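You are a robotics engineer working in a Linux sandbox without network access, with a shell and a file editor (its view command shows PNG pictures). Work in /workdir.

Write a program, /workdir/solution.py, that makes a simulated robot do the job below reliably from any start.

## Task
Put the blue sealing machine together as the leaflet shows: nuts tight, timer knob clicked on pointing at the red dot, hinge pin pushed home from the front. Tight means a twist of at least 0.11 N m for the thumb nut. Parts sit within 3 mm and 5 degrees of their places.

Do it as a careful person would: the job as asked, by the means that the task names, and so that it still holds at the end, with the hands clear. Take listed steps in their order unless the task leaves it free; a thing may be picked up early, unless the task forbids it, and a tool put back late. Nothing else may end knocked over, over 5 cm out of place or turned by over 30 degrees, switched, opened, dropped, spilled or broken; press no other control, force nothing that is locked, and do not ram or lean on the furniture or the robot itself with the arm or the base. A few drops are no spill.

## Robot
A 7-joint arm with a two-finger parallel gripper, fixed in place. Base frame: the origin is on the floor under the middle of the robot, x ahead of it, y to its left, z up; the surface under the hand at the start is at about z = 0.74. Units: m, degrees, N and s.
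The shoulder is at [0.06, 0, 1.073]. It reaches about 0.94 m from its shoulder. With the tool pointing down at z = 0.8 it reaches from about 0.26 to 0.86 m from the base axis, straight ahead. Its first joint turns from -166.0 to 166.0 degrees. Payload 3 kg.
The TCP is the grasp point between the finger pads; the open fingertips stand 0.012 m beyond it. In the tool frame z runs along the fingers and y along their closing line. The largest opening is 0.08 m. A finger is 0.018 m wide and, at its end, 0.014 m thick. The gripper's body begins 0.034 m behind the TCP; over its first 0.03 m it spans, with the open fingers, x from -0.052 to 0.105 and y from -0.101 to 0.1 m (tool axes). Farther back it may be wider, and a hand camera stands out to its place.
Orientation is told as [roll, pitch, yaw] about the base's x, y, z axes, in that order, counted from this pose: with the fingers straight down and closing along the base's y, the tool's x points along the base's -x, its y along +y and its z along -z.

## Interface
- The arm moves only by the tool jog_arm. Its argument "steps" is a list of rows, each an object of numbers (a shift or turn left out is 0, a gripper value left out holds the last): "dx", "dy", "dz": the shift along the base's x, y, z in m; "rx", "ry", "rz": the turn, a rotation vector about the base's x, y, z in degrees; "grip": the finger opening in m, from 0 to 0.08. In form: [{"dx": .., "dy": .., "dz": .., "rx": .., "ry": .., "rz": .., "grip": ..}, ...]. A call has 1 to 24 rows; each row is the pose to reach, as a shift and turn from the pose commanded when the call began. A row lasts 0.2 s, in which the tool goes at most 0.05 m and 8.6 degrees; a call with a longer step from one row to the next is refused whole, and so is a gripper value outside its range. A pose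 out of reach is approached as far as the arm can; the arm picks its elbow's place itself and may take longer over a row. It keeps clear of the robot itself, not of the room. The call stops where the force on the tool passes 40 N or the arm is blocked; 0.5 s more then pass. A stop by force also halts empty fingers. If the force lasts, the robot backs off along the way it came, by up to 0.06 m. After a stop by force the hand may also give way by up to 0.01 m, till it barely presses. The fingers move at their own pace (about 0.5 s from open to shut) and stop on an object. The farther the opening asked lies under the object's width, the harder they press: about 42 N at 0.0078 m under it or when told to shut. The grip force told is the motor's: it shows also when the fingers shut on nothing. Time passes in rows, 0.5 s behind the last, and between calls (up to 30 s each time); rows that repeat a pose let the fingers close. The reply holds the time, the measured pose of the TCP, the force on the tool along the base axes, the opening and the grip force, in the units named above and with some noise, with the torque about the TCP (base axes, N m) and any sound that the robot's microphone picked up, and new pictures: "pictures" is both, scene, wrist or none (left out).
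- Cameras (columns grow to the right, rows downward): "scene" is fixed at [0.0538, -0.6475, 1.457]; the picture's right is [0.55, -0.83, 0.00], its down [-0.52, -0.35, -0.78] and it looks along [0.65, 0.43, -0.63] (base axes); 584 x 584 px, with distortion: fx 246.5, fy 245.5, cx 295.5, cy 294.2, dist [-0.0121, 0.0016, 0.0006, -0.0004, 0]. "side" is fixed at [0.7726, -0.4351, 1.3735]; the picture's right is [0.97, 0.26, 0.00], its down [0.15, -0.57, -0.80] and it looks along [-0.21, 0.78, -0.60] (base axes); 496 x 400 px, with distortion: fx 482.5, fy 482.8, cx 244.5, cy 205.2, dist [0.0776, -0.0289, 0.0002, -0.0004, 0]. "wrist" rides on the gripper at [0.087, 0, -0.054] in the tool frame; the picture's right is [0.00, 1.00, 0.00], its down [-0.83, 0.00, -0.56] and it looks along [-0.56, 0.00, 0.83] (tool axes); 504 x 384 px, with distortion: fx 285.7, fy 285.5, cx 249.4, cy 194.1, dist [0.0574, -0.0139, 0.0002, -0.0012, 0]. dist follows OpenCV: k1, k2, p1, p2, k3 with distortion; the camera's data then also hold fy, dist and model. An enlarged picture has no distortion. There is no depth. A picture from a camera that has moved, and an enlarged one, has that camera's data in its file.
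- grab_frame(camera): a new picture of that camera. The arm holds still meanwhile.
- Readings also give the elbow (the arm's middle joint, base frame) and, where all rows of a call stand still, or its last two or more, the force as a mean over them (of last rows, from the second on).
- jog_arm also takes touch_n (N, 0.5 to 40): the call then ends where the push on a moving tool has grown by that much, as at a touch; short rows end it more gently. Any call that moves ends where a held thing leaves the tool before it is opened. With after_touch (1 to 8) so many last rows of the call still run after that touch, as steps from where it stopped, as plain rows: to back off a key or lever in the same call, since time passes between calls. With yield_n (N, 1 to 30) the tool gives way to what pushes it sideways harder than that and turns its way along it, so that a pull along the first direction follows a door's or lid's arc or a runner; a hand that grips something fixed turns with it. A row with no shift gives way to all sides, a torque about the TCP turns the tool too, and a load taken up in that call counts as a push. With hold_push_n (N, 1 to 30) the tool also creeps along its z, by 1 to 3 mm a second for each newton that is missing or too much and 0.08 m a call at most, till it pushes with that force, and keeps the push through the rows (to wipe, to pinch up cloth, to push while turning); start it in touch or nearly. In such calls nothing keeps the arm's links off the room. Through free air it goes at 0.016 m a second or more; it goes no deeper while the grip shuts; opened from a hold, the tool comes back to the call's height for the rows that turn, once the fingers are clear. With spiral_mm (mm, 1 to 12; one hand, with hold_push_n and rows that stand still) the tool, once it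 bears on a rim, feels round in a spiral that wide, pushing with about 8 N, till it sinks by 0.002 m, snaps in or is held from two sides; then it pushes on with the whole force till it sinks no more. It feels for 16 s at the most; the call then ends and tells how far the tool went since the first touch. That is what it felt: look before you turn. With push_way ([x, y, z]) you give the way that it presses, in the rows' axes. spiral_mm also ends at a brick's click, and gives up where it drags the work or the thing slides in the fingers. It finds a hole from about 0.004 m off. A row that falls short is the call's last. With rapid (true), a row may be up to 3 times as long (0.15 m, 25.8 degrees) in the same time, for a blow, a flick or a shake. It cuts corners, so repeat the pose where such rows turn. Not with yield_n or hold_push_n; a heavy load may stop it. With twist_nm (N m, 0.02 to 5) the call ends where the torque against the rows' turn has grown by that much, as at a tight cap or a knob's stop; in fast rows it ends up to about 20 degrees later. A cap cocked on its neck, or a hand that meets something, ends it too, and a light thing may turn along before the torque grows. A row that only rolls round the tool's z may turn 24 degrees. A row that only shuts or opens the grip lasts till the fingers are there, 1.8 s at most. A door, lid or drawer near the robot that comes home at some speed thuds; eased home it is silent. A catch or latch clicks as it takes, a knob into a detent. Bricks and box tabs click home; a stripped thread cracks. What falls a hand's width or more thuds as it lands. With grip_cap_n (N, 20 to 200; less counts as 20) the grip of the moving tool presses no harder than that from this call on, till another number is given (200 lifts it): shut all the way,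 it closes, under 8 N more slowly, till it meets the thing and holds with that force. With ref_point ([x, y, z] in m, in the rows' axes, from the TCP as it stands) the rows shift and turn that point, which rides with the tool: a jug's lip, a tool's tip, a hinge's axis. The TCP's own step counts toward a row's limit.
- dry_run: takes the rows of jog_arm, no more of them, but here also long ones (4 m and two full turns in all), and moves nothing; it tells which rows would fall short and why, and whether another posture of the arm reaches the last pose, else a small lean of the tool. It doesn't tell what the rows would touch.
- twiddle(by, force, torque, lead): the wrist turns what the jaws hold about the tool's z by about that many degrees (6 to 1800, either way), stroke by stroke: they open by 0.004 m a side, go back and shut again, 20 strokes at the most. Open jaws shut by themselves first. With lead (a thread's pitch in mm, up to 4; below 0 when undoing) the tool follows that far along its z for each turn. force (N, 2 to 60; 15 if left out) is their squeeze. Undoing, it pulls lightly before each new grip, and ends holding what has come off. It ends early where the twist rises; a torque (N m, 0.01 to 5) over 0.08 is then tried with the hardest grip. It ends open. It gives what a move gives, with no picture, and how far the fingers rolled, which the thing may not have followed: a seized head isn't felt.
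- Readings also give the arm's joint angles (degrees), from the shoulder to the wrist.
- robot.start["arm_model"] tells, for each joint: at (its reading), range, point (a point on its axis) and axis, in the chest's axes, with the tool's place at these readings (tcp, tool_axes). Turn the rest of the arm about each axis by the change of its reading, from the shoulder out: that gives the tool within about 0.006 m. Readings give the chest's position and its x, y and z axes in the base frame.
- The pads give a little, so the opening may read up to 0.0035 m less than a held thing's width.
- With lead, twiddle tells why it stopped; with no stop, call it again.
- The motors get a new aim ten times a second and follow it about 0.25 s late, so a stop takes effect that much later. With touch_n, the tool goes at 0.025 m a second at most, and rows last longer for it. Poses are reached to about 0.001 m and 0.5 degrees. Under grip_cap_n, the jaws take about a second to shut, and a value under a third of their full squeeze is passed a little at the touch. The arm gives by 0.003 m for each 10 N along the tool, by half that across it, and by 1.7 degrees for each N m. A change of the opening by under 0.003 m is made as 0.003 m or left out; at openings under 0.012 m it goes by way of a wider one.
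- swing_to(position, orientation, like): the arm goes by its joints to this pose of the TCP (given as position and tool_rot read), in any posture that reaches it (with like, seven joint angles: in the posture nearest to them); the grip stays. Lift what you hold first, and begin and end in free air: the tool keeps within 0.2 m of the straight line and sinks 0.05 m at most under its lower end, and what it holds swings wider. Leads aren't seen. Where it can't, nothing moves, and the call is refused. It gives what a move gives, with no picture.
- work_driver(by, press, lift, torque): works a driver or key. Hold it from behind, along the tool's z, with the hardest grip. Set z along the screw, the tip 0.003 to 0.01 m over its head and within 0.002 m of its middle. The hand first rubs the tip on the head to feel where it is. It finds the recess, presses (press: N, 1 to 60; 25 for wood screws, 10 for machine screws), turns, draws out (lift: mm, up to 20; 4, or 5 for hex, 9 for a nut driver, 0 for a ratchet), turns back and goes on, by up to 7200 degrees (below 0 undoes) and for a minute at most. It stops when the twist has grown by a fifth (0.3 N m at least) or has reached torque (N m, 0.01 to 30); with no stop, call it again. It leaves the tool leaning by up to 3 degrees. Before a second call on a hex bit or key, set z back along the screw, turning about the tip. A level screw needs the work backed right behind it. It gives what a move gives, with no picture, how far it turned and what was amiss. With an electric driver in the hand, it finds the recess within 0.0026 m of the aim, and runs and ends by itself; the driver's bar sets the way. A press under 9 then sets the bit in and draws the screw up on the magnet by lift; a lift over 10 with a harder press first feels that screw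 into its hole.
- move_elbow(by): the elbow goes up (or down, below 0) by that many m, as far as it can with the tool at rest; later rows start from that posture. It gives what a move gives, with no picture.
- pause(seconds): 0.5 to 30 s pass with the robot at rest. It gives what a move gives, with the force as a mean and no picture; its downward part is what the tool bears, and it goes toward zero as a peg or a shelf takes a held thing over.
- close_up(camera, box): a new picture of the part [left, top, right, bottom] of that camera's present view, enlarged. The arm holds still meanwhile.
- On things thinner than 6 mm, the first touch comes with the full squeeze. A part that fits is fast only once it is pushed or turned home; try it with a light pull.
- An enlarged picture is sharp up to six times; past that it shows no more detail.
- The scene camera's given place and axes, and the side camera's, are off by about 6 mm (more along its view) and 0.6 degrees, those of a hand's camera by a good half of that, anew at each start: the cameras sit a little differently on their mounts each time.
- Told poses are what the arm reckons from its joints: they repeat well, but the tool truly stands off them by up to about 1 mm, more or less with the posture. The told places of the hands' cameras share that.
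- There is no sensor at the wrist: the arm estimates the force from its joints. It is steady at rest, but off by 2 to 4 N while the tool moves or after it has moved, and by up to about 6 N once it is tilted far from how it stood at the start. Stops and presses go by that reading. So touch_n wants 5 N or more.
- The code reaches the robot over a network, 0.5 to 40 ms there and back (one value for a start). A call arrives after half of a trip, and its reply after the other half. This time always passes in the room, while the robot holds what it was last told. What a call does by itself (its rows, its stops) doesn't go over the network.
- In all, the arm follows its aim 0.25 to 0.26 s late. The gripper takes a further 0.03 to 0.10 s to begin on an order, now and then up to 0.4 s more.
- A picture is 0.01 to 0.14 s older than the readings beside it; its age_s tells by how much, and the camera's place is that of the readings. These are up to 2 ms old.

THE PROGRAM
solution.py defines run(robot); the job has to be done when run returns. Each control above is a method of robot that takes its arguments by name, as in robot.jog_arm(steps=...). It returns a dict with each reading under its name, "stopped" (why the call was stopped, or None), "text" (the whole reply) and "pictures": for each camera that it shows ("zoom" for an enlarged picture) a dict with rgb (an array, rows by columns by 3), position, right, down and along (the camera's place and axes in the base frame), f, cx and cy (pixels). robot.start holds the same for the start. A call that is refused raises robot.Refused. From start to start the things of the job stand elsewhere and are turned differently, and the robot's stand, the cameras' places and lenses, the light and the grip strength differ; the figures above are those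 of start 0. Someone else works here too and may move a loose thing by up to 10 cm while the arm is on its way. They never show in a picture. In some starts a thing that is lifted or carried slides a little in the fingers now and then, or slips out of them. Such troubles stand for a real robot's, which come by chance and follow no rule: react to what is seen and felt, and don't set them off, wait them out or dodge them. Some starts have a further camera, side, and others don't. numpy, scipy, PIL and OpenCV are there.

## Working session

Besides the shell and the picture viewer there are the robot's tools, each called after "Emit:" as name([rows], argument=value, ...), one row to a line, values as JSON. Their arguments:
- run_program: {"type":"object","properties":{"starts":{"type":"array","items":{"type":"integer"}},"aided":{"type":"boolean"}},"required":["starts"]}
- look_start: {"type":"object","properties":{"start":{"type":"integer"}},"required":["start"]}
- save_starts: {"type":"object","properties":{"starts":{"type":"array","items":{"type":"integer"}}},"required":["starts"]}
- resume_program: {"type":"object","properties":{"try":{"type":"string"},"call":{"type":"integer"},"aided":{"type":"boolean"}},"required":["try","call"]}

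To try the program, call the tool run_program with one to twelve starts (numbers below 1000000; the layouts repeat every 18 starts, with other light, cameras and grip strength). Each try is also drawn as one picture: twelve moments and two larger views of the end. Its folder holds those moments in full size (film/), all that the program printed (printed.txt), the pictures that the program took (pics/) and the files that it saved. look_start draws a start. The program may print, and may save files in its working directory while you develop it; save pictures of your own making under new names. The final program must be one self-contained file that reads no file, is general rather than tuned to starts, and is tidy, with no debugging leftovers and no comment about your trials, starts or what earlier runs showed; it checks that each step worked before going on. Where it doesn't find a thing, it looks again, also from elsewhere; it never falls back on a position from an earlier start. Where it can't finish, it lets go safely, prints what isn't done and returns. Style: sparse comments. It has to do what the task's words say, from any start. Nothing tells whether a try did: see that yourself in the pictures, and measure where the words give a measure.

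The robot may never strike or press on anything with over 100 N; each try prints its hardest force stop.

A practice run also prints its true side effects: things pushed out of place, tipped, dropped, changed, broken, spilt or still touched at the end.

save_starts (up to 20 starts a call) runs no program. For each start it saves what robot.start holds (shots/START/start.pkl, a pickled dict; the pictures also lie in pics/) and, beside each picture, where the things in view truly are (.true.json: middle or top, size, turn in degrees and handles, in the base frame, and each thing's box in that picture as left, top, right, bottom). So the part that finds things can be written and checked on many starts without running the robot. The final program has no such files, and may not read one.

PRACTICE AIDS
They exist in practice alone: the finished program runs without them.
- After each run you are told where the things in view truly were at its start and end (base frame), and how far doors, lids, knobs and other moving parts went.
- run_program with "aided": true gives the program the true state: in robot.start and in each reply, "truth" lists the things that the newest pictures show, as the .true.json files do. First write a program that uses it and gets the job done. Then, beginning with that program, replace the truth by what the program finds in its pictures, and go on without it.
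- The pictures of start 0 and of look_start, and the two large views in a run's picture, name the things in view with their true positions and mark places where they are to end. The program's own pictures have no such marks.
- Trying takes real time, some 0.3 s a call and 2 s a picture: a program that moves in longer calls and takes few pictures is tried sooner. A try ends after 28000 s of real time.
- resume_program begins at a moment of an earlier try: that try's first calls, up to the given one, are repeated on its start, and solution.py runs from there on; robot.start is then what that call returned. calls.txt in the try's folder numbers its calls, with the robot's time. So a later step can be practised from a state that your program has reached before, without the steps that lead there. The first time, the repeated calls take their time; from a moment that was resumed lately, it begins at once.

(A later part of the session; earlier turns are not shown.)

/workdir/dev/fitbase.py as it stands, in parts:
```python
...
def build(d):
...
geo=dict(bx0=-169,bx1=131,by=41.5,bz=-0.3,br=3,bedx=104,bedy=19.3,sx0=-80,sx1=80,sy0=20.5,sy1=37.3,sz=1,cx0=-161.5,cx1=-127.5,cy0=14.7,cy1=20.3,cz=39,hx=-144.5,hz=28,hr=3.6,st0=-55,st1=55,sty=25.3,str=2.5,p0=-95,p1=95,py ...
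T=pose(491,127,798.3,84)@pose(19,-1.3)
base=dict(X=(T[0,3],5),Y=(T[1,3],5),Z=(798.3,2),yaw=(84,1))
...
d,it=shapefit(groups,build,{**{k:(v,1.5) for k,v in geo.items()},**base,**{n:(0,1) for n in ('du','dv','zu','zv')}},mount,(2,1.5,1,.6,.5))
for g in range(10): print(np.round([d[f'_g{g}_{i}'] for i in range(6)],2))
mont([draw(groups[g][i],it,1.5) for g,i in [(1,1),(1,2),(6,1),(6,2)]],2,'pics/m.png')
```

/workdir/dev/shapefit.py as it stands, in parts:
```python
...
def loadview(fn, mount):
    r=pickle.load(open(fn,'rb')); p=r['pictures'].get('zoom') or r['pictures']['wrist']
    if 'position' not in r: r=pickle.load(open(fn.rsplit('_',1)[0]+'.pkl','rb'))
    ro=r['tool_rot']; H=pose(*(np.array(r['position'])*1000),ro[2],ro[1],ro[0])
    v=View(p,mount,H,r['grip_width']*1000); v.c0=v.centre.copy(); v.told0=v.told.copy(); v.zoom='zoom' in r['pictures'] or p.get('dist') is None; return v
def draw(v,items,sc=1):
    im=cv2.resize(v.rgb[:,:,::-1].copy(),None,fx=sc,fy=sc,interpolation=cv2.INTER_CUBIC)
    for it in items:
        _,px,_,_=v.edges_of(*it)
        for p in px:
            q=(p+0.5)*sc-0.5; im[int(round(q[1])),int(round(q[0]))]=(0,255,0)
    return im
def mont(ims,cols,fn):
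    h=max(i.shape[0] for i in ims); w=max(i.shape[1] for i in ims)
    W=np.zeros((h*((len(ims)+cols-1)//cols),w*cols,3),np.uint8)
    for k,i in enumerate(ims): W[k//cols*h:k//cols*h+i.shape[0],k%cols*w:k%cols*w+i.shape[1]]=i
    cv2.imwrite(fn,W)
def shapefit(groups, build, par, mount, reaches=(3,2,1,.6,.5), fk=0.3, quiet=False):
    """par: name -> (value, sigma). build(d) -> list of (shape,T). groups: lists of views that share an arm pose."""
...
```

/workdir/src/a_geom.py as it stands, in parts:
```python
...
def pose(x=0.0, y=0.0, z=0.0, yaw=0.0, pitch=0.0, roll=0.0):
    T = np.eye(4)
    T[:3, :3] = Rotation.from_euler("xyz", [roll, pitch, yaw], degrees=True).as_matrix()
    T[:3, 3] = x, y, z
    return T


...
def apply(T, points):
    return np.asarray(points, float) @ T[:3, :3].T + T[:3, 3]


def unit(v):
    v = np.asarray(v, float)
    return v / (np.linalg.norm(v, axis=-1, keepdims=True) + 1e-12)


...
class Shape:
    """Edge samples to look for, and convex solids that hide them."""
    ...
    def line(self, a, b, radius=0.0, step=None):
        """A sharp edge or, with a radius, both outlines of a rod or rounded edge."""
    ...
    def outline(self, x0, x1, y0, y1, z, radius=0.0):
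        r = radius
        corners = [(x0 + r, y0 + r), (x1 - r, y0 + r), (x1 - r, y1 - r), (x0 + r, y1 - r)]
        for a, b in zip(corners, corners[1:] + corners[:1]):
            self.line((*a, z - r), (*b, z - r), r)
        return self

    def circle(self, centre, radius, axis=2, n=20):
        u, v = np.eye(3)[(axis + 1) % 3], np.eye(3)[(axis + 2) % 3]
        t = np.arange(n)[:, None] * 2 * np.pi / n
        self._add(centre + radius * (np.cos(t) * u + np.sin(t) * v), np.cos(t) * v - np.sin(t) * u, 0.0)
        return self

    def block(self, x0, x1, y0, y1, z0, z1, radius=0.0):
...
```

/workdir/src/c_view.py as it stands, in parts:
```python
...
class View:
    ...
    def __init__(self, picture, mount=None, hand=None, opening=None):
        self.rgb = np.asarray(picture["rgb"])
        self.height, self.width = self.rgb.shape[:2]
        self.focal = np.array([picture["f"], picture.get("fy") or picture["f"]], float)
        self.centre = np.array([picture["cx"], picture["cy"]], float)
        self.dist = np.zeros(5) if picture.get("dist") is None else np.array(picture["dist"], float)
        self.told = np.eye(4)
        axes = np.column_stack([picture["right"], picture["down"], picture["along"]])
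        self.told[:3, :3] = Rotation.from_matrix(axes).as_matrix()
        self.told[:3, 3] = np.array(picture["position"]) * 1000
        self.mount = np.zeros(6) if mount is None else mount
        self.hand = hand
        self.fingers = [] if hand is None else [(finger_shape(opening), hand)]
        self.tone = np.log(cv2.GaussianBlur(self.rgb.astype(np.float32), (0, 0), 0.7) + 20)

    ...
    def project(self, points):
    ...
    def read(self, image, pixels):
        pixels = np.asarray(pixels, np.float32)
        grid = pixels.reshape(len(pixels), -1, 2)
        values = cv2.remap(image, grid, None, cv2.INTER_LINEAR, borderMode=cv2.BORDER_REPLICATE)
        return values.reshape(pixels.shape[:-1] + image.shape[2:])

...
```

```bash
cd /workdir && grep -v xxxx runs/006_start3/printed.txt | cut -c1-250
```

```text
above [0.4909, 0.1453, 0.8174] [-0.1 -0.6 -0.6] [0.0, -0.3, 83.9] [-0.7, 1.8, 3.4] [-0.12, 0.02, 0.07] 0.0 31.0 50.3
STOP stopped in row 12: the force on the tool changed by as much as was asked; the commanded pose now lies on the row's line, as far along as the tool got
touch [0.491, 0.1457, 0.8104] [0. 0. 0.] [0.1, -0.3, 83.9] [1.0, 0.3, 3.3] [-0.07, 0.32, 0.03] 0.0 31.0 53.4
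t: 53.4
position: [0.491, 0.1457, 0.8104]
tool_rot: [0.1, -0.3, 83.9]
wrist_force: [1.0, 0.3, 3.3]
torque: [-0.07, 0.32, 0.03]
grip_width: 0.0
finger_force: 31.0
joint angles: [-3.7, 17.0, 19.5, 145.0, -15.9, 19.6, -53.9]
elbow: [0.2281, 0.017, 1.3518]
joints allow a turn about the tool's z of: [230.0, -190.0]
chest position: [0.0003, 0.0002, 1.0728]
chest axes: [[1.0, 0.0, -0.0001], [0.0, 1.0, 0.0], [0.0001, 0.0, 1.0]]
stopped in row 12: the force on the tool changed by as much as was asked; the commanded pose now lies on the row's line, as far along as the tool got
pause [0.491, 0.1458, 0.8104] [0.  0.1 0. ] [0.1, -0.3, 83.9] [2.3, 0.3, 1.9] [0.01, 0.33, 0.08] 0.0 31.1 54.9
down [0.491, 0.1458, 0.8104] [0.  0.1 1. ] [0.1, -0.3, 83.9] [1.6, 0.2, 4.2] [-0.04, 0.35, 0.05] 0.0 31.5 55.6
down [0.491, 0.1458, 0.8103] [0.  0.1 1.9] [0.1, -0.2, 83.9] [0.9, 0.1, 7.2] [-0.06, 0.38, 0.03] 0.0 31.5 56.4
down [0.491, 0.1458, 0.8103] [0.  0.1 2.9] [0.1, -0.2, 83.9] [0.1, -0.3, 9.5] [-0.09, 0.38, 0.05] 0.0 29.9 57.1
down [0.491, 0.1458, 0.8103] [0.  0.1 3.9] [0.1, -0.2, 83.9] [-0.9, -0.5, 12.7] [-0.13, 0.41, 0.04] 0.0 30.9 57.9
pause [0.491, 0.1458, 0.8103] [0.  0.1 3.9] [0.1, -0.2, 83.9] [-1.0, -0.6, 12.4] [-0.11, 0.39, 0.03] 0.0 31.1 60.4
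up [0.491, 0.1458, 0.8103] [0.  0.1 2.9] [0.1, -0.2, 83.9] [-0.3, -0.3, 9.4] [-0.11, 0.37, 0.04] 0.0 31.1 61.2
up [0.491, 0.1458, 0.8103] [0.  0.1 1.9] [0.1, -0.2, 83.9] [0.5, 0.1, 7.4] [-0.07, 0.38, 0.05] 0.0 30.6 61.9
up [0.491, 0.1458, 0.8104] [0.  0.1 1. ] [0.1, -0.3, 83.9] [1.5, 0.2, 4.5] [-0.06, 0.35, 0.08] 0.0 31.1 62.7
up [0.491, 0.1458, 0.8104] [0.  0.1 0. ] [0.1, -0.3, 83.9] [2.3, 0.6, 1.8] [-0.01, 0.33, 0.06] 0.0 31.1 63.4
up [0.491, 0.1456, 0.8114] [ 0.  -0.1  0. ] [0.1, -0.3, 83.9] [3.6, 1.0, 0.7] [-0.04, 0.46, 0.04] 0.0 31.0 64.2
up [0.4909, 0.1458, 0.8122] [-0.1  0.1 -0.2] [0.1, -0.3, 83.9] [2.7, 0.8, 2.0] [-0.06, 0.36, 0.05] 0.0 31.1 64.9
up [0.4908, 0.1457, 0.8132] [-0.2  0.  -0.2] [0.1, -0.3, 83.9] [1.2, -0.4, 2.3] [0.09, 0.23, 0.06] 0.0 30.8 65.7
up [0.4907, 0.1456, 0.8143] [-0.3 -0.1 -0.1] [0.1, -0.3, 83.9] [0.2, 0.8, 3.2] [-0.07, 0.11, 0.06] 0.0 31.1 66.4
grip [0.4755, 0.0013, 0.8236] [-0.  -0.4  0.6] [0.1, 0.2, 83.9] [3.2, -2.0, 2.8] [-0.19, 0.09, 0.14] 0.0413 39.9 71.1
drag [0.4748, 0.0013, 0.8236] [ 1.3 -0.4  0.6] [0.1, 0.2, 83.7] [5.9, -2.1, 2.8] [-0.21, 0.2, 0.18] 0.0413 39.5 72.0
drag [0.4729, 0.0013, 0.8236] [ 1.4 -0.4  0.6] [0.1, 0.1, 83.3] [5.8, -2.7, 1.9] [0.48, 0.05, -0.07] 0.0413 39.7 73.0
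drag [0.4711, 0.0014, 0.8236] [ 1.6 -0.3  0.6] [0.0, 0.1, 82.9] [7.7, -0.7, 1.4] [-0.2, 0.2, -0.34] 0.0413 39.7 73.9
drag [0.4694, 0.0013, 0.8237] [ 1.9 -0.4  0.7] [0.0, 0.1, 82.6] [8.8, -0.7, 2.5] [-0.09, 0.2, -0.52] 0.0413 40.2 74.9
drag [0.4685, 0.0016, 0.8237] [ 3.  -0.1  0.7] [-0.1, 0.1, 82.5] [9.5, -0.8, 1.7] [-0.08, -0.01, -0.62] 0.0413 39.7 75.8
drag [0.4663, 0.0015, 0.8238] [ 2.8 -0.2  0.8] [-0.2, 0.2, 82.2] [9.7, -0.9, 1.8] [0.18, -0.11, -0.76] 0.0413 40.4 76.8
drag [0.4528, 0.0016, 0.8244] [ 4.3 -0.1  1.4] [-0.7, 0.1, 81.7] [12.5, 0.9, 1.7] [-0.04, -0.27, -1.12] 0.042 39.8 78.1
drag [0.4374, 0.0014, 0.8243] [ 3.9 -0.3  1.3] [-0.5, 0.1, 81.5] [10.3, 2.4, 0.6] [-0.15, -0.19, -1.26] 0.043 39.6 79.5
drag [0.422, 0.0017, 0.824] [ 3.5 -0.   1. ] [-0.3, 0.1, 81.3] [11.9, 0.3, 2.4] [0.02, 0.12, -1.33] 0.0441 40.2 80.8
drag [0.4074, 0.002, 0.824] [3.9 0.3 1. ] [-0.3, 0.1, 82.0] [10.7, 4.8, 2.4] [-0.21, -0.18, -0.89] 0.0451 40.1 82.2
open [0.4068, 0.0011, 0.8236] [ 3.3 -0.6  0.6] [0.2, 0.2, 81.2] [-1.0, 0.5, 2.2] [0.04, -0.17, 0.06] 0.0801 0.0 84.0
```

```bash
cd /workdir && cat > dev/zoomreg.py <<'EOF'
exec(open('/workdir/dev/shapefit.py').read())
m=np.zeros(6)
for D,n,z in [('005','b1','_0'),('005','b1','_1'),('005','b5','_0'),('005','b7','_1'),('005','f80','_1'),('005','f80','_-1'),('006','pin0','_0'),('006','pin1','_0'),('006','pin1','_1'),('006','knob1','_0'),('006','rest1','_0'),('006','rest1','_3')]:
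    a=loadview(f'runs/{D}_start3/{n}.pkl',m); b=loadview(f'runs/{D}_start3/{n}{z}.pkl',m)
    u,v=np.meshgrid(np.arange(b.width),np.arange(b.height)); P=apply(b.pose,np.dstack([(np.dstack([u,v])-b.centre)/b.focal,np.ones_like(u)])*200)
    k=b.focal[0]/a.focal[0]
    A=a.read(a.rgb.astype(np.float32),a.project(P)).mean(2); B=cv2.GaussianBlur(b.rgb.astype(np.float32).mean(2),(0,0),0.6*k)
    _,W=cv2.findTransformECC(A,B,np.eye(2,3,dtype=np.float32),cv2.MOTION_AFFINE)
    c=np.array([b.width/2,b.height/2,1]); print(n,z,round(k,2),b.rgb.shape,'shift zoompx',np.round(W@c-c[:2],2),'scale',np.round([W[0,0],W[1,1]],4), np.round(gap(a.told,b.told),2))
EOF
python3 dev/zoomreg.py
cat > dev/fitparts.py <<'EOF'
exec(open('/workdir/dev/shapefit.py').read())
from types import SimpleNamespace as NS
M0=[-0.09,-0.99,1.0,0.27,0.09,0.11]
mount=np.array(M0); D='runs/006_start3/'
fix={f'm{i}':(M0[i],0.3 if i<3 else 0.05) for i in range(6)}; fix.update(du=(-.4,1e-3),dv=(-.3,1e-3),zu=(-.3,1e-3),zv=(0,1e-3))
def G(n,K,S): return [[loadview(D+f'{n}{k}{s}.pkl',mount) for s in S] for k in K]
def two(groups,build,geo,base,r0=(4,3,2),r1=(1.5,1,.6,.4,.4),held=()):
    d,it=shapefit(groups,lambda d:build({**geo,**d}),{**base,**fix},mount,r0,fk=0.2,quiet=True)
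    base={k:(d[k],v[1]) for k,v in base.items()}
    return shapefit(groups,build,{**{k:(v,1e-3 if k in held else 1) for k,v in geo.items()},**base,**fix},mount,r1,fk=0.25)[1]
def rest(d):
    n=NS(**d); out=[]
    def P(k): return pose(d[k+'X'],d[k+'Y'],d[k+'Z'],d[k+'yaw'])
    def holes(s,x,r,z): return s.circle((x,0,z),r).circle((-x,0,z),r)
    out.append((holes(Shape(3).box(-n.bx,n.bx,-n.by,n.by,-5,0).outline(-n.bx,n.bx,-n.by,n.by,-n.bt),n.bh,n.br,0),P('b')))
    for k in 'pq': out.append((holes(Shape(3).box(-n.px,n.px,-n.py,n.py,-3,0).outline(-n.px,n.px,-n.py,n.py,-n.pt),n.ph,n.pr,0),P(k)))
    s=Shape(3).box(-n.wx,-n.wi,-n.wy,n.wy,-2,0).box(n.wi,n.wx,-n.wy,n.wy,-2,0).box(-n.wi,n.wi,-n.wn,n.wn,-2,n.wz); out.append((holes(s,n.wh,n.wr,0),P('w')))
    s=Shape(3).box(-n.cx,n.cx,-n.cy,n.cy,-9,0).box(-n.cx,n.cx,n.cy,n.cf,-9,n.cz).box(-n.cx,n.cx,-n.cf,-n.cy,-9,n.cz); out.append((s,P('c')))
    return out
geo=dict(bx=103,by=7,bt=5,bh=95,br=2.7,px=80,py=12,pt=3,ph=55,pr=3.3,wx=103,wi=87.5,wy=5.8,wn=2.4,wz=-.5,wh=95,wr=2.9,cx=80,cy=9,cf=19.3,cz=-7.8)
base={}
for k,(x,y,z) in dict(b=(652,520,757),w=(629,431,754),c=(640,475,761),p=(663,561,755),q=(619,392,755)).items(): base.update({k+'X':(x,2),k+'Y':(y,2),k+'Z':(z,1),k+'yaw':(-14,1)})
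g=G('rest',range(4),('','_0','_1','_2','_3')); it=two(g,rest,geo,base,r0=(2.5,2,1.5),held=('bh','ph')); ims=[draw(g[2][1],it),draw(g[3][3],it)]
def arm(d):
    n=NS(**d); s=Shape(3)
    s.box(n.a0,n.a1,-n.ay,n.ay,-20,0,True).outline(n.a0,n.a1,-n.ay,n.ay,n.az)
    for y in (-1,1): s.circle((0,y*n.ay,n.hz),n.hr,1)
    s.block(n.b0,n.b1,-n.by,n.by,n.bb,n.bz,n.br).outline(n.b0,n.b1,-n.by,n.by,n.bz,n.br).outline(n.b0,n.b1,-n.by,n.by,n.bb+2*n.br,n.br)
    s.block(n.c0,n.c1,-n.cy,n.cy,n.cb,n.cz,n.cr).outline(n.c0,n.c1,-n.cy,n.cy,n.cz,n.cr).outline(n.c0,n.c1,-n.cy,n.cy,n.cb+2*n.cr,n.cr)
    return [(s,pose(n.X,n.Y,n.Z,n.yaw,n.pitch))]
geo=dict(a0=-17,a1=17,ay=14,az=-20,hz=-10,hr=3.6,b0=17,b1=235,by=14,bb=-20,bz=0,br=2.5,c0=235,c1=290,cy=14.5,cb=-20.5,cz=.5,cr=4)
T=pose(753,168,770,-111)@pose(-136.5)
g=G('arm',range(4),('','_0','_1')); it=two(g,arm,geo,dict(X=(T[0,3],3),Y=(T[1,3],3),Z=(770,1),yaw=(-111,1),pitch=(0,.5))); ims+=[draw(g[2][1],it),draw(g[2][2],it),draw(g[0][2],it)]
def pin(d):
    n=NS(**d); s=Shape(2).rod((-n.hl+2,0,0),n.hl-4,n.hr,0).rod((0,0,0),38,n.sr,0).circle((n.tx,0,0),n.tr,0,8).circle((-n.hl+.6,0,0),n.hr-.6,0).circle((-.6,0,0),n.hr-.6,0)
    b=Shape(2).box(n.b0,n.b1,-n.by,n.by,-24,n.bz,True).box(n.p0,n.p1,-n.py,n.py,-27,n.pz)
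    T=pose(n.X,n.Y,n.Z,n.yaw); return [(s,T@pose(0,n.oy,0,n.oyaw,n.op)),(b,T)]
T=pose(615,4,767,18)@pose(-16)
g=G('pin',range(4),('_0',)); it=two(g,pin,dict(hl=14,hr=8,sr=3,tx=46,tr=1,b0=1,b1=32,by=16,bz=15,p0=-13.5,p1=46.5,py=25,pz=-23,oy=0,oyaw=0,op=0),dict(X=(T[0,3],3),Y=(T[1,3],3),Z=(767,1),yaw=(18,1))); ims+=[draw(g[0][0],it),draw(g[3][0],it)]
def nut(d):
    n=NS(**d); return [(Shape().rod((0,0,n.z0),-n.z0,n.r).circle((0,0,0),n.r,n=40).circle((0,0,n.z0),n.r,n=40).circle((0,0,0),n.h),pose(n.X,n.Y,n.Z))]
g=G('pin',range(4),('_1',)); it=two(g,nut,dict(r=8.9,h=2.8,z0=-12),dict(X=(687,2),Y=(-69,2),Z=(755,1)),r0=(2,1.5)); ims+=[draw(g[2][0],it)]
def knob(d):
    n=NS(**d); return [(Shape(1).rod((0,0,n.z0),n.z1-n.z0,n.r).circle((0,0,0),n.rt,n=40).circle((0,0,n.z1),n.r,n=40).circle((0,0,n.z0),n.r,n=40).outline(n.l0,n.l1,-n.ly,n.ly,0.1),pose(n.X,n.Y,n.Z,n.yaw))]
g=G('knob',range(3),('_0',)); it=two(g,knob,dict(r=9.4,rt=8,z0=-17,z1=-1.5,l0=-8,l1=0,ly=.8),dict(X=(891,2),Y=(-29,2),Z=(757,1),yaw=(-171,2)),r0=(2,1.5)); ims+=[draw(g[0][0],it)]
mont(ims,3,'pics/m.png')
EOF
rm pics/m.png; time python3 dev/fitparts.py | sed 's/, m0=.*//'
```

```text
b1 _0 3.24 (383, 504, 3) shift zoompx [0.84 0.83] scale [1.001  1.0013] [0.   0.01]
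b1 _1 2.51 (383, 504, 3) shift zoompx [0.31 0.63] scale [1.0014 1.0012] [0.   0.01]
b5 _0 1.93 (383, 504, 3) shift zoompx [0.47 0.43] scale [1.0004 0.9998] [0.14 0.  ]
b7 _1 2.42 (383, 504, 3) shift zoompx [0.68 0.68] scale [1.0006 1.0008] [0.1  0.01]
f80 _1 3.36 (383, 504, 3) shift zoompx [0.87 1.09] scale [1.0015 0.9992] [0. 0.]
f80 _-1 3.39 (383, 504, 3) shift zoompx [0.96 0.71] scale [1.0022 1.0009] [0. 0.]
pin0 _0 4.17 (383, 504, 3) shift zoompx [2.38 1.43] scale [0.9984 1.0012] [0. 0.]
pin1 _0 4.25 (383, 504, 3) shift zoompx [1.51 1.41] scale [0.9999 0.9968] [0.1  0.01]
pin1 _1 6.01 (383, 504, 3) shift zoompx [2.37 1.93] scale [0.9903 1.0019] [0.1  0.02]
knob1 _0 5.98 (383, 504, 3) shift zoompx [0.24 0.42] scale [0.9665 1.0068] [0.14 0.01]
rest1 _0 2.69 (383, 504, 3) shift zoompx [0.61 0.58] scale [0.9998 1.0016] [0.1  0.01]
rest1 _3 3.02 (383, 504, 3) shift zoompx [1.   0.06] scale [0.9982 1.0074] [0.22 0.03]
median px 0.33 inl 0.87
median px 0.169 inl 0.93
bx=102.92(0.06), by=6.94(0.01), bt=4.38(0.05), br=2.59(0.03), px=79.82(0.04), py=11.87(0.01), pt=2.61(0.04), pr=3.18(0.03), wx=102.94(0.09), wi=87.35(0.07), wy=5.86(0.05), wn=2.46(0.02), wz=-0.55(0.07), wh=95.08(0.06), wr=2.70(0.04), cx=80.02(0.04), cy=9.16(0.01), cf=19.52(0.02), cz=-7.59(0.04), bX=650.05(0.15), bY=518.37(0.15), bZ=757.35(0.25), byaw=-14.32(0.05), wX=627.52(0.15), wY=430.20(0.15), wZ=754.59(0.25), wyaw=-14.33(0.05), cX=638.73(0.14), cY=473.81(0.15), cZ=761.40(0.24), cyaw=-14.30(0.05), pX=660.65(0.16), pY=560.09(0.15), pZ=755.24(0.25), pyaw=-14.31(0.05), qX=617.40(0.16), qY=390.48(0.15), qZ=756.03(0.25), qyaw=-14.32(0.05)
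median px 0.309 inl 0.87
median px 0.144 inl 0.94
a0=-16.90(0.09), a1=16.94(0.09), ay=13.93(0.04), az=-20.47(0.12), hz=-9.89(0.11), hr=3.48(0.06), b0=16.99(0.11), b1=234.64(0.31), by=13.85(0.03), bb=-20.85(0.13), bz=-0.13(0.11), br=2.35(0.18), c0=234.87(0.33), c1=289.43(0.39), cy=14.29(0.04), cb=-20.87(0.19), cz=0.93(0.18), cr=3.37(0.28), X=798.55(0.23), Y=294.81(0.24), Z=769.39(0.35), yaw=-110.34(0.05), pitch=-0.27(0.05)
median px 1.113 inl 0.46
median px 0.227 inl 0.71
hl=15.23(0.09), hr=8.04(0.06), sr=2.98(0.06), tx=45.47(0.13), tr=0.89(0.13), b0=0.94(0.07), b1=30.68(0.09), by=15.92(0.04), bz=15.14(0.17), p0=-14.31(0.08), p1=46.03(0.11), py=24.70(0.05), pz=-24.14(0.15), oy=0.45(0.05), oyaw=0.50(0.12), op=-0.42(0.22), X=599.19(0.17), Y=-1.82(0.15), Z=766.30(0.37), yaw=18.58(0.07)
median px 0.476 inl 0.73
median px 0.294 inl 0.92
r=8.82(0.02), h=2.81(0.02), z0=-11.05(0.07), X=685.45(0.18), Y=-68.81(0.21), Z=756.90(0.39)
median px 0.941 inl 0.49
median px 0.327 inl 0.67
r=9.44(0.04), rt=7.88(0.03), z0=-16.89(0.07), z1=-2.11(0.06), l0=-8.24(0.08), l1=-0.17(0.07), ly=1.08(0.02), X=889.25(0.36), Y=-28.44(0.27), Z=757.86(0.44), yaw=-171.53(0.27)
real	0m12.091s
user	0m14.830s
sys	0m0.080s
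```

View /workdir/pics/m.png

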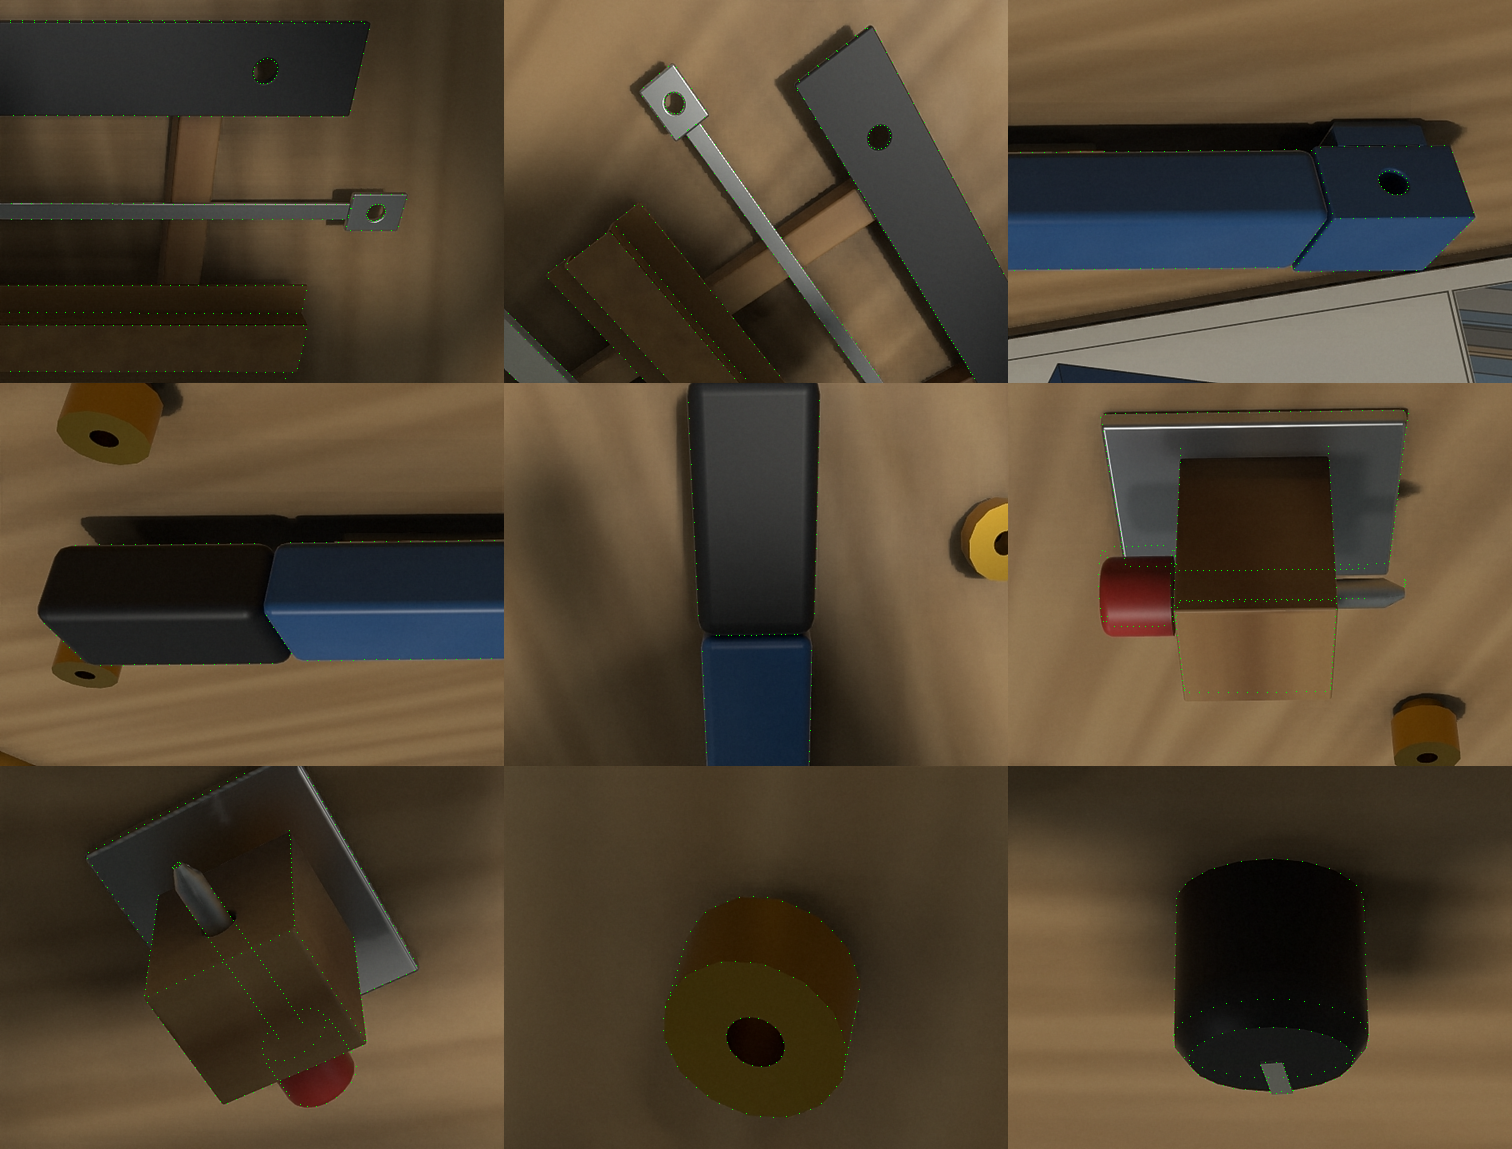

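```bash
cd /workdir && sed -i 's/self.centre = np.array(\[picture\["cx"\], picture\["cy"\]\], float)/self.centre = np.array([picture["cx"], picture["cy"]], float) - 0.5/' src/c_view.py && cat > dev/fitfing.py <<'EOF'
src=open('/workdir/dev/fitbase.py').read()
exec(src[:src.index("T=pose(491")])
geo.update(bx0=-170,bx1=130,by=42.5,bz=0,br=4.5,bedx=104,bedy=19.5,sy0=20.4,sy1=37.6,sz=.5,cx0=-161.8,cx1=-128.2,cy0=14.7,cy1=20.5,cz=38.9,hx=-145,hz=28.1,sty=25.5,w0=-131.6,w1=-127.9,wz=17.3,v0=-162,v1=-155.2,vz=17.2,dx=96.5,kx=111,kz=10.3)
base=dict(X=(491,5),Y=(145.9,5),Z=(798.3,.3),yaw=(83.9,1))
d,it=shapefit(groups,build,{**{k:(v,1e-3 if k in('p0','p1','st0','st1') else 1) for k,v in geo.items()},**base},mount,(2,1.5,1,.6,.5),fk=.4)
for g in range(10): print(np.round([d[f'_g{g}_{i}'] for i in range(6)],2))
print('told mount',np.mean([(inv(g[0].hand)@g[0].told0)[:3,3] for g in groups],0))
def ray(n,u,v):
    w=loadview(D+n+'.pkl',mount); T=inv(w.hand)@w.pose
    return T[:3,3],unit(T[:3,:3]@np.r_[(np.array([u%504,v-384])-w.centre)/w.focal,1])
def tri(*obs):
    A=0;b=0
    for n,g,u,v in obs:
        p,d=ray(n,u,v); p=p-[0,g/2,0]; M=np.eye(3)-np.outer(d,d); A=A+M; b=b+M@p
    return np.linalg.solve(A,b).round(2)
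print('pad/grey bottom',tri(('f80_1',80.1,252,461),('f0_1',0,1329,463)))
print('pad/grey top',tri(('f80_1',80.1,334,607),('f0_1',0,1342,610)))
print('outer bottom',tri(('f80_1',80.1,305,462),('f0_1',0,1378,464)))
print('outer top',tri(('f80_1',80.1,393,608),('f0_1',0,1399,612)))
print('far top',tri(('f80_1',80.1,262,711),('f0_1',0,1319,713)))
print('knee',tri(('f80_1',80.1,410,609),('f0_1',0,1416,613)))
EOF
python3 dev/fitfing.py
```

```text
median px 0.413 inl 0.57
bx0=-170.95(0.13), bx1=131.02(0.12), by=42.79(0.05), bz=-0.59(0.36), br=5.65(0.55), bedx=104.08(0.05), bedy=19.53(0.02), sx0=-80.24(0.07), sx1=80.22(0.07), sy0=20.46(0.02), sy1=37.68(0.03), sz=0.72(0.07), cx0=-161.76(0.08), cx1=-128.19(0.05), cy0=14.82(0.03), cy1=20.50(0.03), cz=38.99(0.14), hx=-146.20(0.13), hz=25.91(0.16), hr=2.58(0.09), sty=25.50(0.02), str=2.52(0.02), py=0.06(0.03), pr=2.00(0.02), pz=11.78(0.13), ptr=0.30(0.05), w0=-133.00(0.19), w1=-129.29(0.17), wz=15.14(0.26), v0=-162.95(0.17), v1=-155.96(0.17), vz=16.20(0.24), dx=96.51(0.07), dy=-28.96(0.06), dz=0.26(0.11), dr=2.20(0.03), kx=111.34(0.09), ky=-28.89(0.06), kr=2.83(0.06), kz=9.04(0.17), ktr=2.21(0.07), X=490.87(0.14), Y=146.02(0.14), Z=798.74(0.27), yaw=84.02(0.12), m0=0.09(0.30), m1=-0.85(0.23), m2=-0.40(0.27), m3=0.19(0.04), m4=0.02(0.07), m5=-0.12(0.11)
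[-0.18 -0.2  -0.51 -0.04  0.03 -0.02]
[-0.57  0.13 -0.22 -0.01  0.04  0.03]
[-0.32 -0.04 -0.51  0.05  0.02 -0.03]
[ 1.16  0.1   0.38  0.02 -0.11 -0.01]
[-0.27  0.27 -0.9   0.04  0.06 -0.  ]
[-0.39 -0.04 -0.62 -0.02  0.07 -0.  ]
[-0.51 -0.03  0.1  -0.   -0.02  0.01]
[-0.26  0.05  0.77  0.01 -0.   -0.01]
[ 0.51  0.02  1.79 -0.   -0.06  0.06]
[ 0.82 -0.28 -0.28 -0.06 -0.04 -0.01]
told mount [-86.63672651   0.11026253  54.08914366]
pad/grey bottom [-10.56   7.28  -6.87]
pad/grey top [-11.58   7.23   8.78]
outer bottom [-11.25  11.95  -6.23]
outer top [-11.84  11.94   9.06]
far top [5.22 6.05 8.98]
knee [-11.78  13.36   9.1 ]
```

```bash
cd /workdir && python3 - <<'EOF'
s=open('dev/fitfing.py').read()
s=s.replace("base=dict(X=(491,5),Y=(145.9,5),Z=(798.3,.3),yaw=(83.9,1))","""base=dict(X=(491,5),Y=(145.9,5),Z=(799.5,3),yaw=(83.9,1))
d,it=shapefit(groups,lambda d:build({**geo,**d}),base,mount,(6,4,2,1),fk=0.3)
base={k:(d[k],v[1]) for k,v in base.items()}""").replace("(2,1.5,1,.6,.5),fk=.4","(1,.6,.5),fk=.3")
s+='''
fg=[[loadview(D+f'f{g}{s}.pkl',mount) for s in (('','_1','_-1') if g else ('','_1'))] for g in (80,50,20,0)]
for g,o in zip(fg,(80.1,50,19.9,0)):
    for v in g: v.told0=pose(y=o*100)@inv(v.hand)@v.told0; v.hand=pose(y=o*100); v.fingers=[]
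def fing(d):
    n=NS(**d); out=[]
    for o in (80.05,50,19.95,0):
        s=Shape(.7)
        for k in (-1,1):
            Y=lambda y:k*(o/2+y)+n.oy
            s.line((n.x,Y(1),n.z0),(n.x,Y(11),n.z0)).line((n.x,Y(n.ya),-8),(n.x,Y(n.yb),5)).line((n.x,Y(n.yc),-8),(n.x,Y(n.yd),5))
        out.append((s,pose(y={80.05:80.1,19.95:19.9}.get(o,o)*100)@pose(0,0,0,n.yaw,0,n.roll)))
    return out
M0=mount.copy()
d,it=shapefit(fg,fing,{**{k:(v,2) for k,v in dict(x=-9.5,z0=-8.5,ya=12,yb=12,yc=7.3,yd=7.3,oy=0,yaw=0,roll=0).items()},**{f'm{i}':(M0[i],1e-3) for i in range(6)}},mount,(1.5,1,.6,.4,.3),fk=.01)
mont([draw(fg[0][1],it),draw(fg[1][2],it),draw(fg[3][1],it)],3,'pics/m.png')
'''
open('dev/fitfing.py','w').write(s)
EOF
python3 dev/fitfing.py
```

```text
median px 0.239 inl 0.9
X=491.04(0.11), Y=146.09(0.10), Z=799.50(0.43), yaw=83.92(0.08), m0=-0.09(0.21), m1=-1.03(0.24), m2=-0.08(0.38), m3=0.31(0.02), m4=0.08(0.05), m5=0.06(0.07)
median px 0.211 inl 0.91
bx0=-170.35(0.09), bx1=129.74(0.07), by=42.54(0.03), bz=0.33(0.38), br=5.03(0.32), bedx=104.00(1.00), bedy=19.50(1.00), sx0=-80.28(0.05), sx1=80.25(0.05), sy0=20.39(0.02), sy1=37.69(0.02), sz=0.27(0.35), cx0=-161.81(0.06), cx1=-128.34(0.05), cy0=14.69(0.02), cy1=20.56(0.02), cz=38.91(0.36), hx=-144.99(0.06), hz=27.94(0.36), hr=3.77(0.03), sty=25.51(0.02), str=2.54(0.01), py=-0.02(0.03), pr=2.01(0.02), pz=13.89(0.36), ptr=0.77(0.03), w0=-131.75(0.06), w1=-128.01(0.06), wz=17.27(0.36), v0=-162.22(0.11), v1=-154.73(0.15), vz=17.23(0.37), dx=96.50(1.00), dy=-29.00(1.00), dz=0.00(1.00), dr=2.30(1.00), kx=110.91(0.05), ky=-29.03(0.04), kr=2.95(0.03), kz=10.26(0.36), ktr=1.76(0.03), X=491.04(0.11), Y=146.05(0.10), Z=799.50(0.55), yaw=83.87(0.08), m0=-0.15(0.20), m1=-1.20(0.25), m2=-0.12(0.38), m3=0.28(0.03), m4=0.09(0.04), m5=0.11(0.07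)
[ 0.3  -0.11 -0.31  0.02  0.04 -0.04]
[ 0.04  0.12 -0.1   0.08  0.04 -0.06]
[ 0.07 -0.04  0.15  0.06 -0.05 -0.07]
[-0.07  0.24 -0.08  0.02 -0.04  0.02]
[-0.04  0.22  0.04  0.05 -0.03 -0.02]
[-0.18 -0.16  0.35 -0.05 -0.05 -0.  ]
[-0.17 -0.11  0.1  -0.06 -0.    0.04]
[ 0.04  0.03 -0.24 -0.03  0.03  0.04]
[-0.05 -0.02 -0.16 -0.02  0.04  0.08]
[ 0.06 -0.16  0.23 -0.07  0.02  0.01]
told mount [-86.63672651   0.11026253  54.08914366]
pad/grey bottom [-10.72   7.05  -7.34]
pad/grey top [-11.69   6.95   8.31]
outer bottom [-11.39  11.71  -6.68]
outer top [-11.94  11.66   8.6 ]
far top [5.11 5.72 8.48]
knee [-11.87  13.07   8.65]
median px 0.292 inl 0.52
x=-10.84(0.06), z0=-7.30(0.05), ya=11.26(0.04), yb=11.04(0.04), yc=6.25(0.05), yd=6.43(0.04), oy=0.93(0.02), yaw=1.07(0.06), roll=0.76(0.05)
```

View /workdir/pics/m.png

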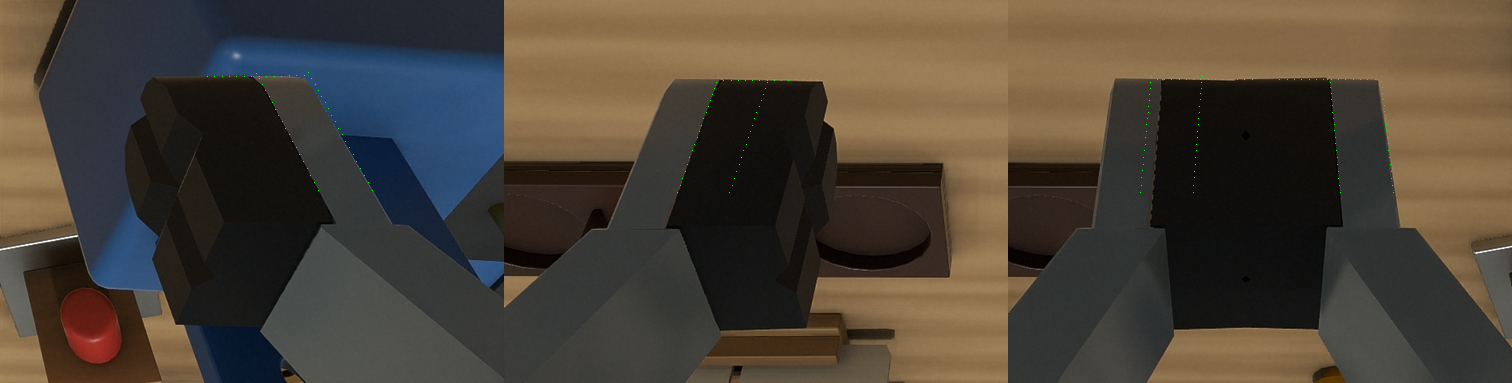

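```bash
cd /workdir && python3 - <<'EOF'
s=open('dev/fitfing.py').read()
s=s.replace("bz=0,","bz=-.2,").replace("in('p0','p1','st0','st1')","in('p0','p1','st0','st1','bz')")
s=s.replace("d,it=shapefit(fg,fing","d,it=shapefit(fg[:3],fing").replace("x=-9.5,z0=-8.5,ya=12,yb=12,yc=7.3,yd=7.3,oy=0","x=-9,z0=-8.8,ya=12.8,yb=12.8,yc=8.2,yd=8.2,oy=-.3")
s='\n'.join(l for l in s.split('\n') if not l.startswith("print('") and not l.startswith('for g in range(10)'))
open('dev/fitfing.py','w').write(s)
EOF
python3 dev/fitfing.py
```

```text
median px 0.243 inl 0.9
X=491.02(0.11), Y=146.08(0.10), Z=799.47(0.43), yaw=83.92(0.08), m0=-0.10(0.21), m1=-0.87(0.24), m2=-0.04(0.38), m3=0.36(0.02), m4=0.08(0.05), m5=0.06(0.07)
median px 0.206 inl 0.91
bx0=-170.22(0.08), bx1=129.74(0.07), by=42.47(0.03), br=4.01(0.10), bedx=104.03(0.04), bedy=19.49(0.01), sx0=-80.24(0.05), sx1=80.29(0.05), sy0=20.38(0.02), sy1=37.69(0.02), sz=0.32(0.04), cx0=-161.80(0.06), cx1=-128.32(0.04), cy0=14.70(0.02), cy1=20.56(0.02), cz=38.89(0.05), hx=-144.99(0.06), hz=27.93(0.07), hr=3.77(0.03), sty=25.51(0.02), str=2.54(0.01), py=-0.02(0.02), pr=2.01(0.02), pz=13.92(0.07), ptr=0.77(0.03), w0=-131.71(0.06), w1=-127.98(0.06), wz=17.27(0.08), v0=-162.22(0.11), v1=-154.70(0.15), vz=17.19(0.14), dx=96.48(0.05), dy=-29.00(0.04), dz=0.06(0.07), dr=2.20(0.02), kx=110.94(0.05), ky=-29.02(0.04), kr=2.95(0.03), kz=10.32(0.07), ktr=1.76(0.03), X=491.05(0.11), Y=146.06(0.10), Z=799.47(0.43), yaw=83.87(0.08), m0=-0.17(0.20), m1=-1.12(0.24), m2=-0.13(0.38), m3=0.30(0.03), m4=0.09(0.04), m5=0.10(0.07)
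median px 0.13 inl 0.59
x=-9.44(0.23), z0=-8.35(0.18), ya=13.21(0.10), yb=13.43(0.13), yc=8.54(0.10), yd=8.58(0.12), oy=-0.13(0.06), yaw=0.13(0.18), roll=0.03(0.14)
```

View /workdir/pics/m.png

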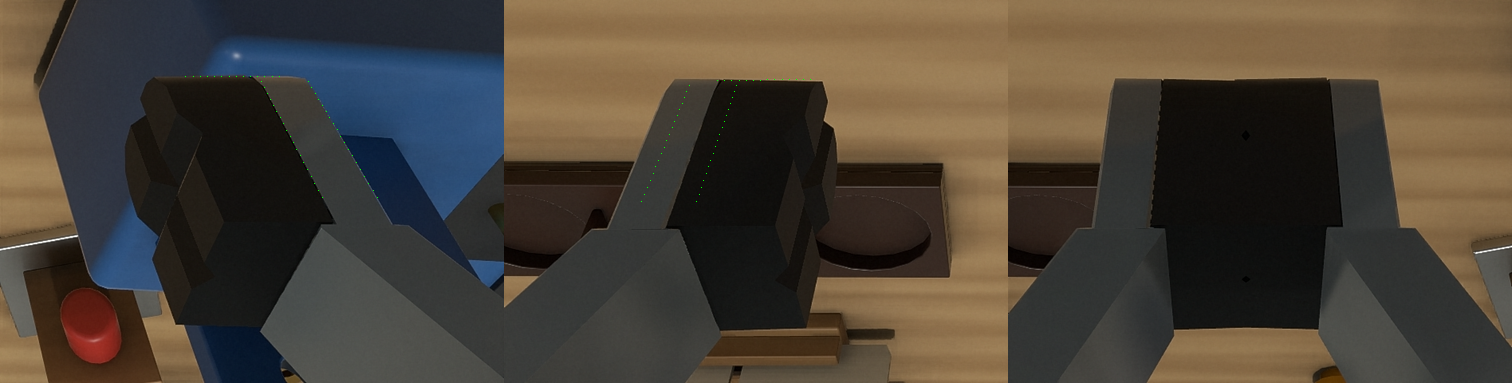

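```bash
cd /workdir && sed -i 's/ya=12.8,yb=12.8,yc=8.2,yd=8.2,oy=-.3/ya=14.2,yb=14.3,yc=9.5,yd=9.5,oy=-1/' dev/fitfing.py && python3 dev/fitfing.py | tail -2; sed -i 's/shapefit(fg\[:3\]/shapefit([g[1:] for g in fg[:3]]/' dev/fitfing.py;  python3 dev/fitfing.py | tail -2
```

```text
median px 0.185 inl 0.94
x=-9.56(0.06), z0=-8.26(0.05), ya=14.19(0.04), yb=14.39(0.04), yc=9.51(0.03), yd=9.49(0.03), oy=-1.12(0.01), yaw=-0.00(0.05), roll=-0.07(0.05)
median px 0.256 inl 0.86
x=-9.58(0.06), z0=-8.26(0.05), ya=14.19(0.04), yb=14.38(0.04), yc=9.51(0.03), yd=9.49(0.03), oy=-1.12(0.01), yaw=-0.01(0.05), roll=-0.09(0.05)
```

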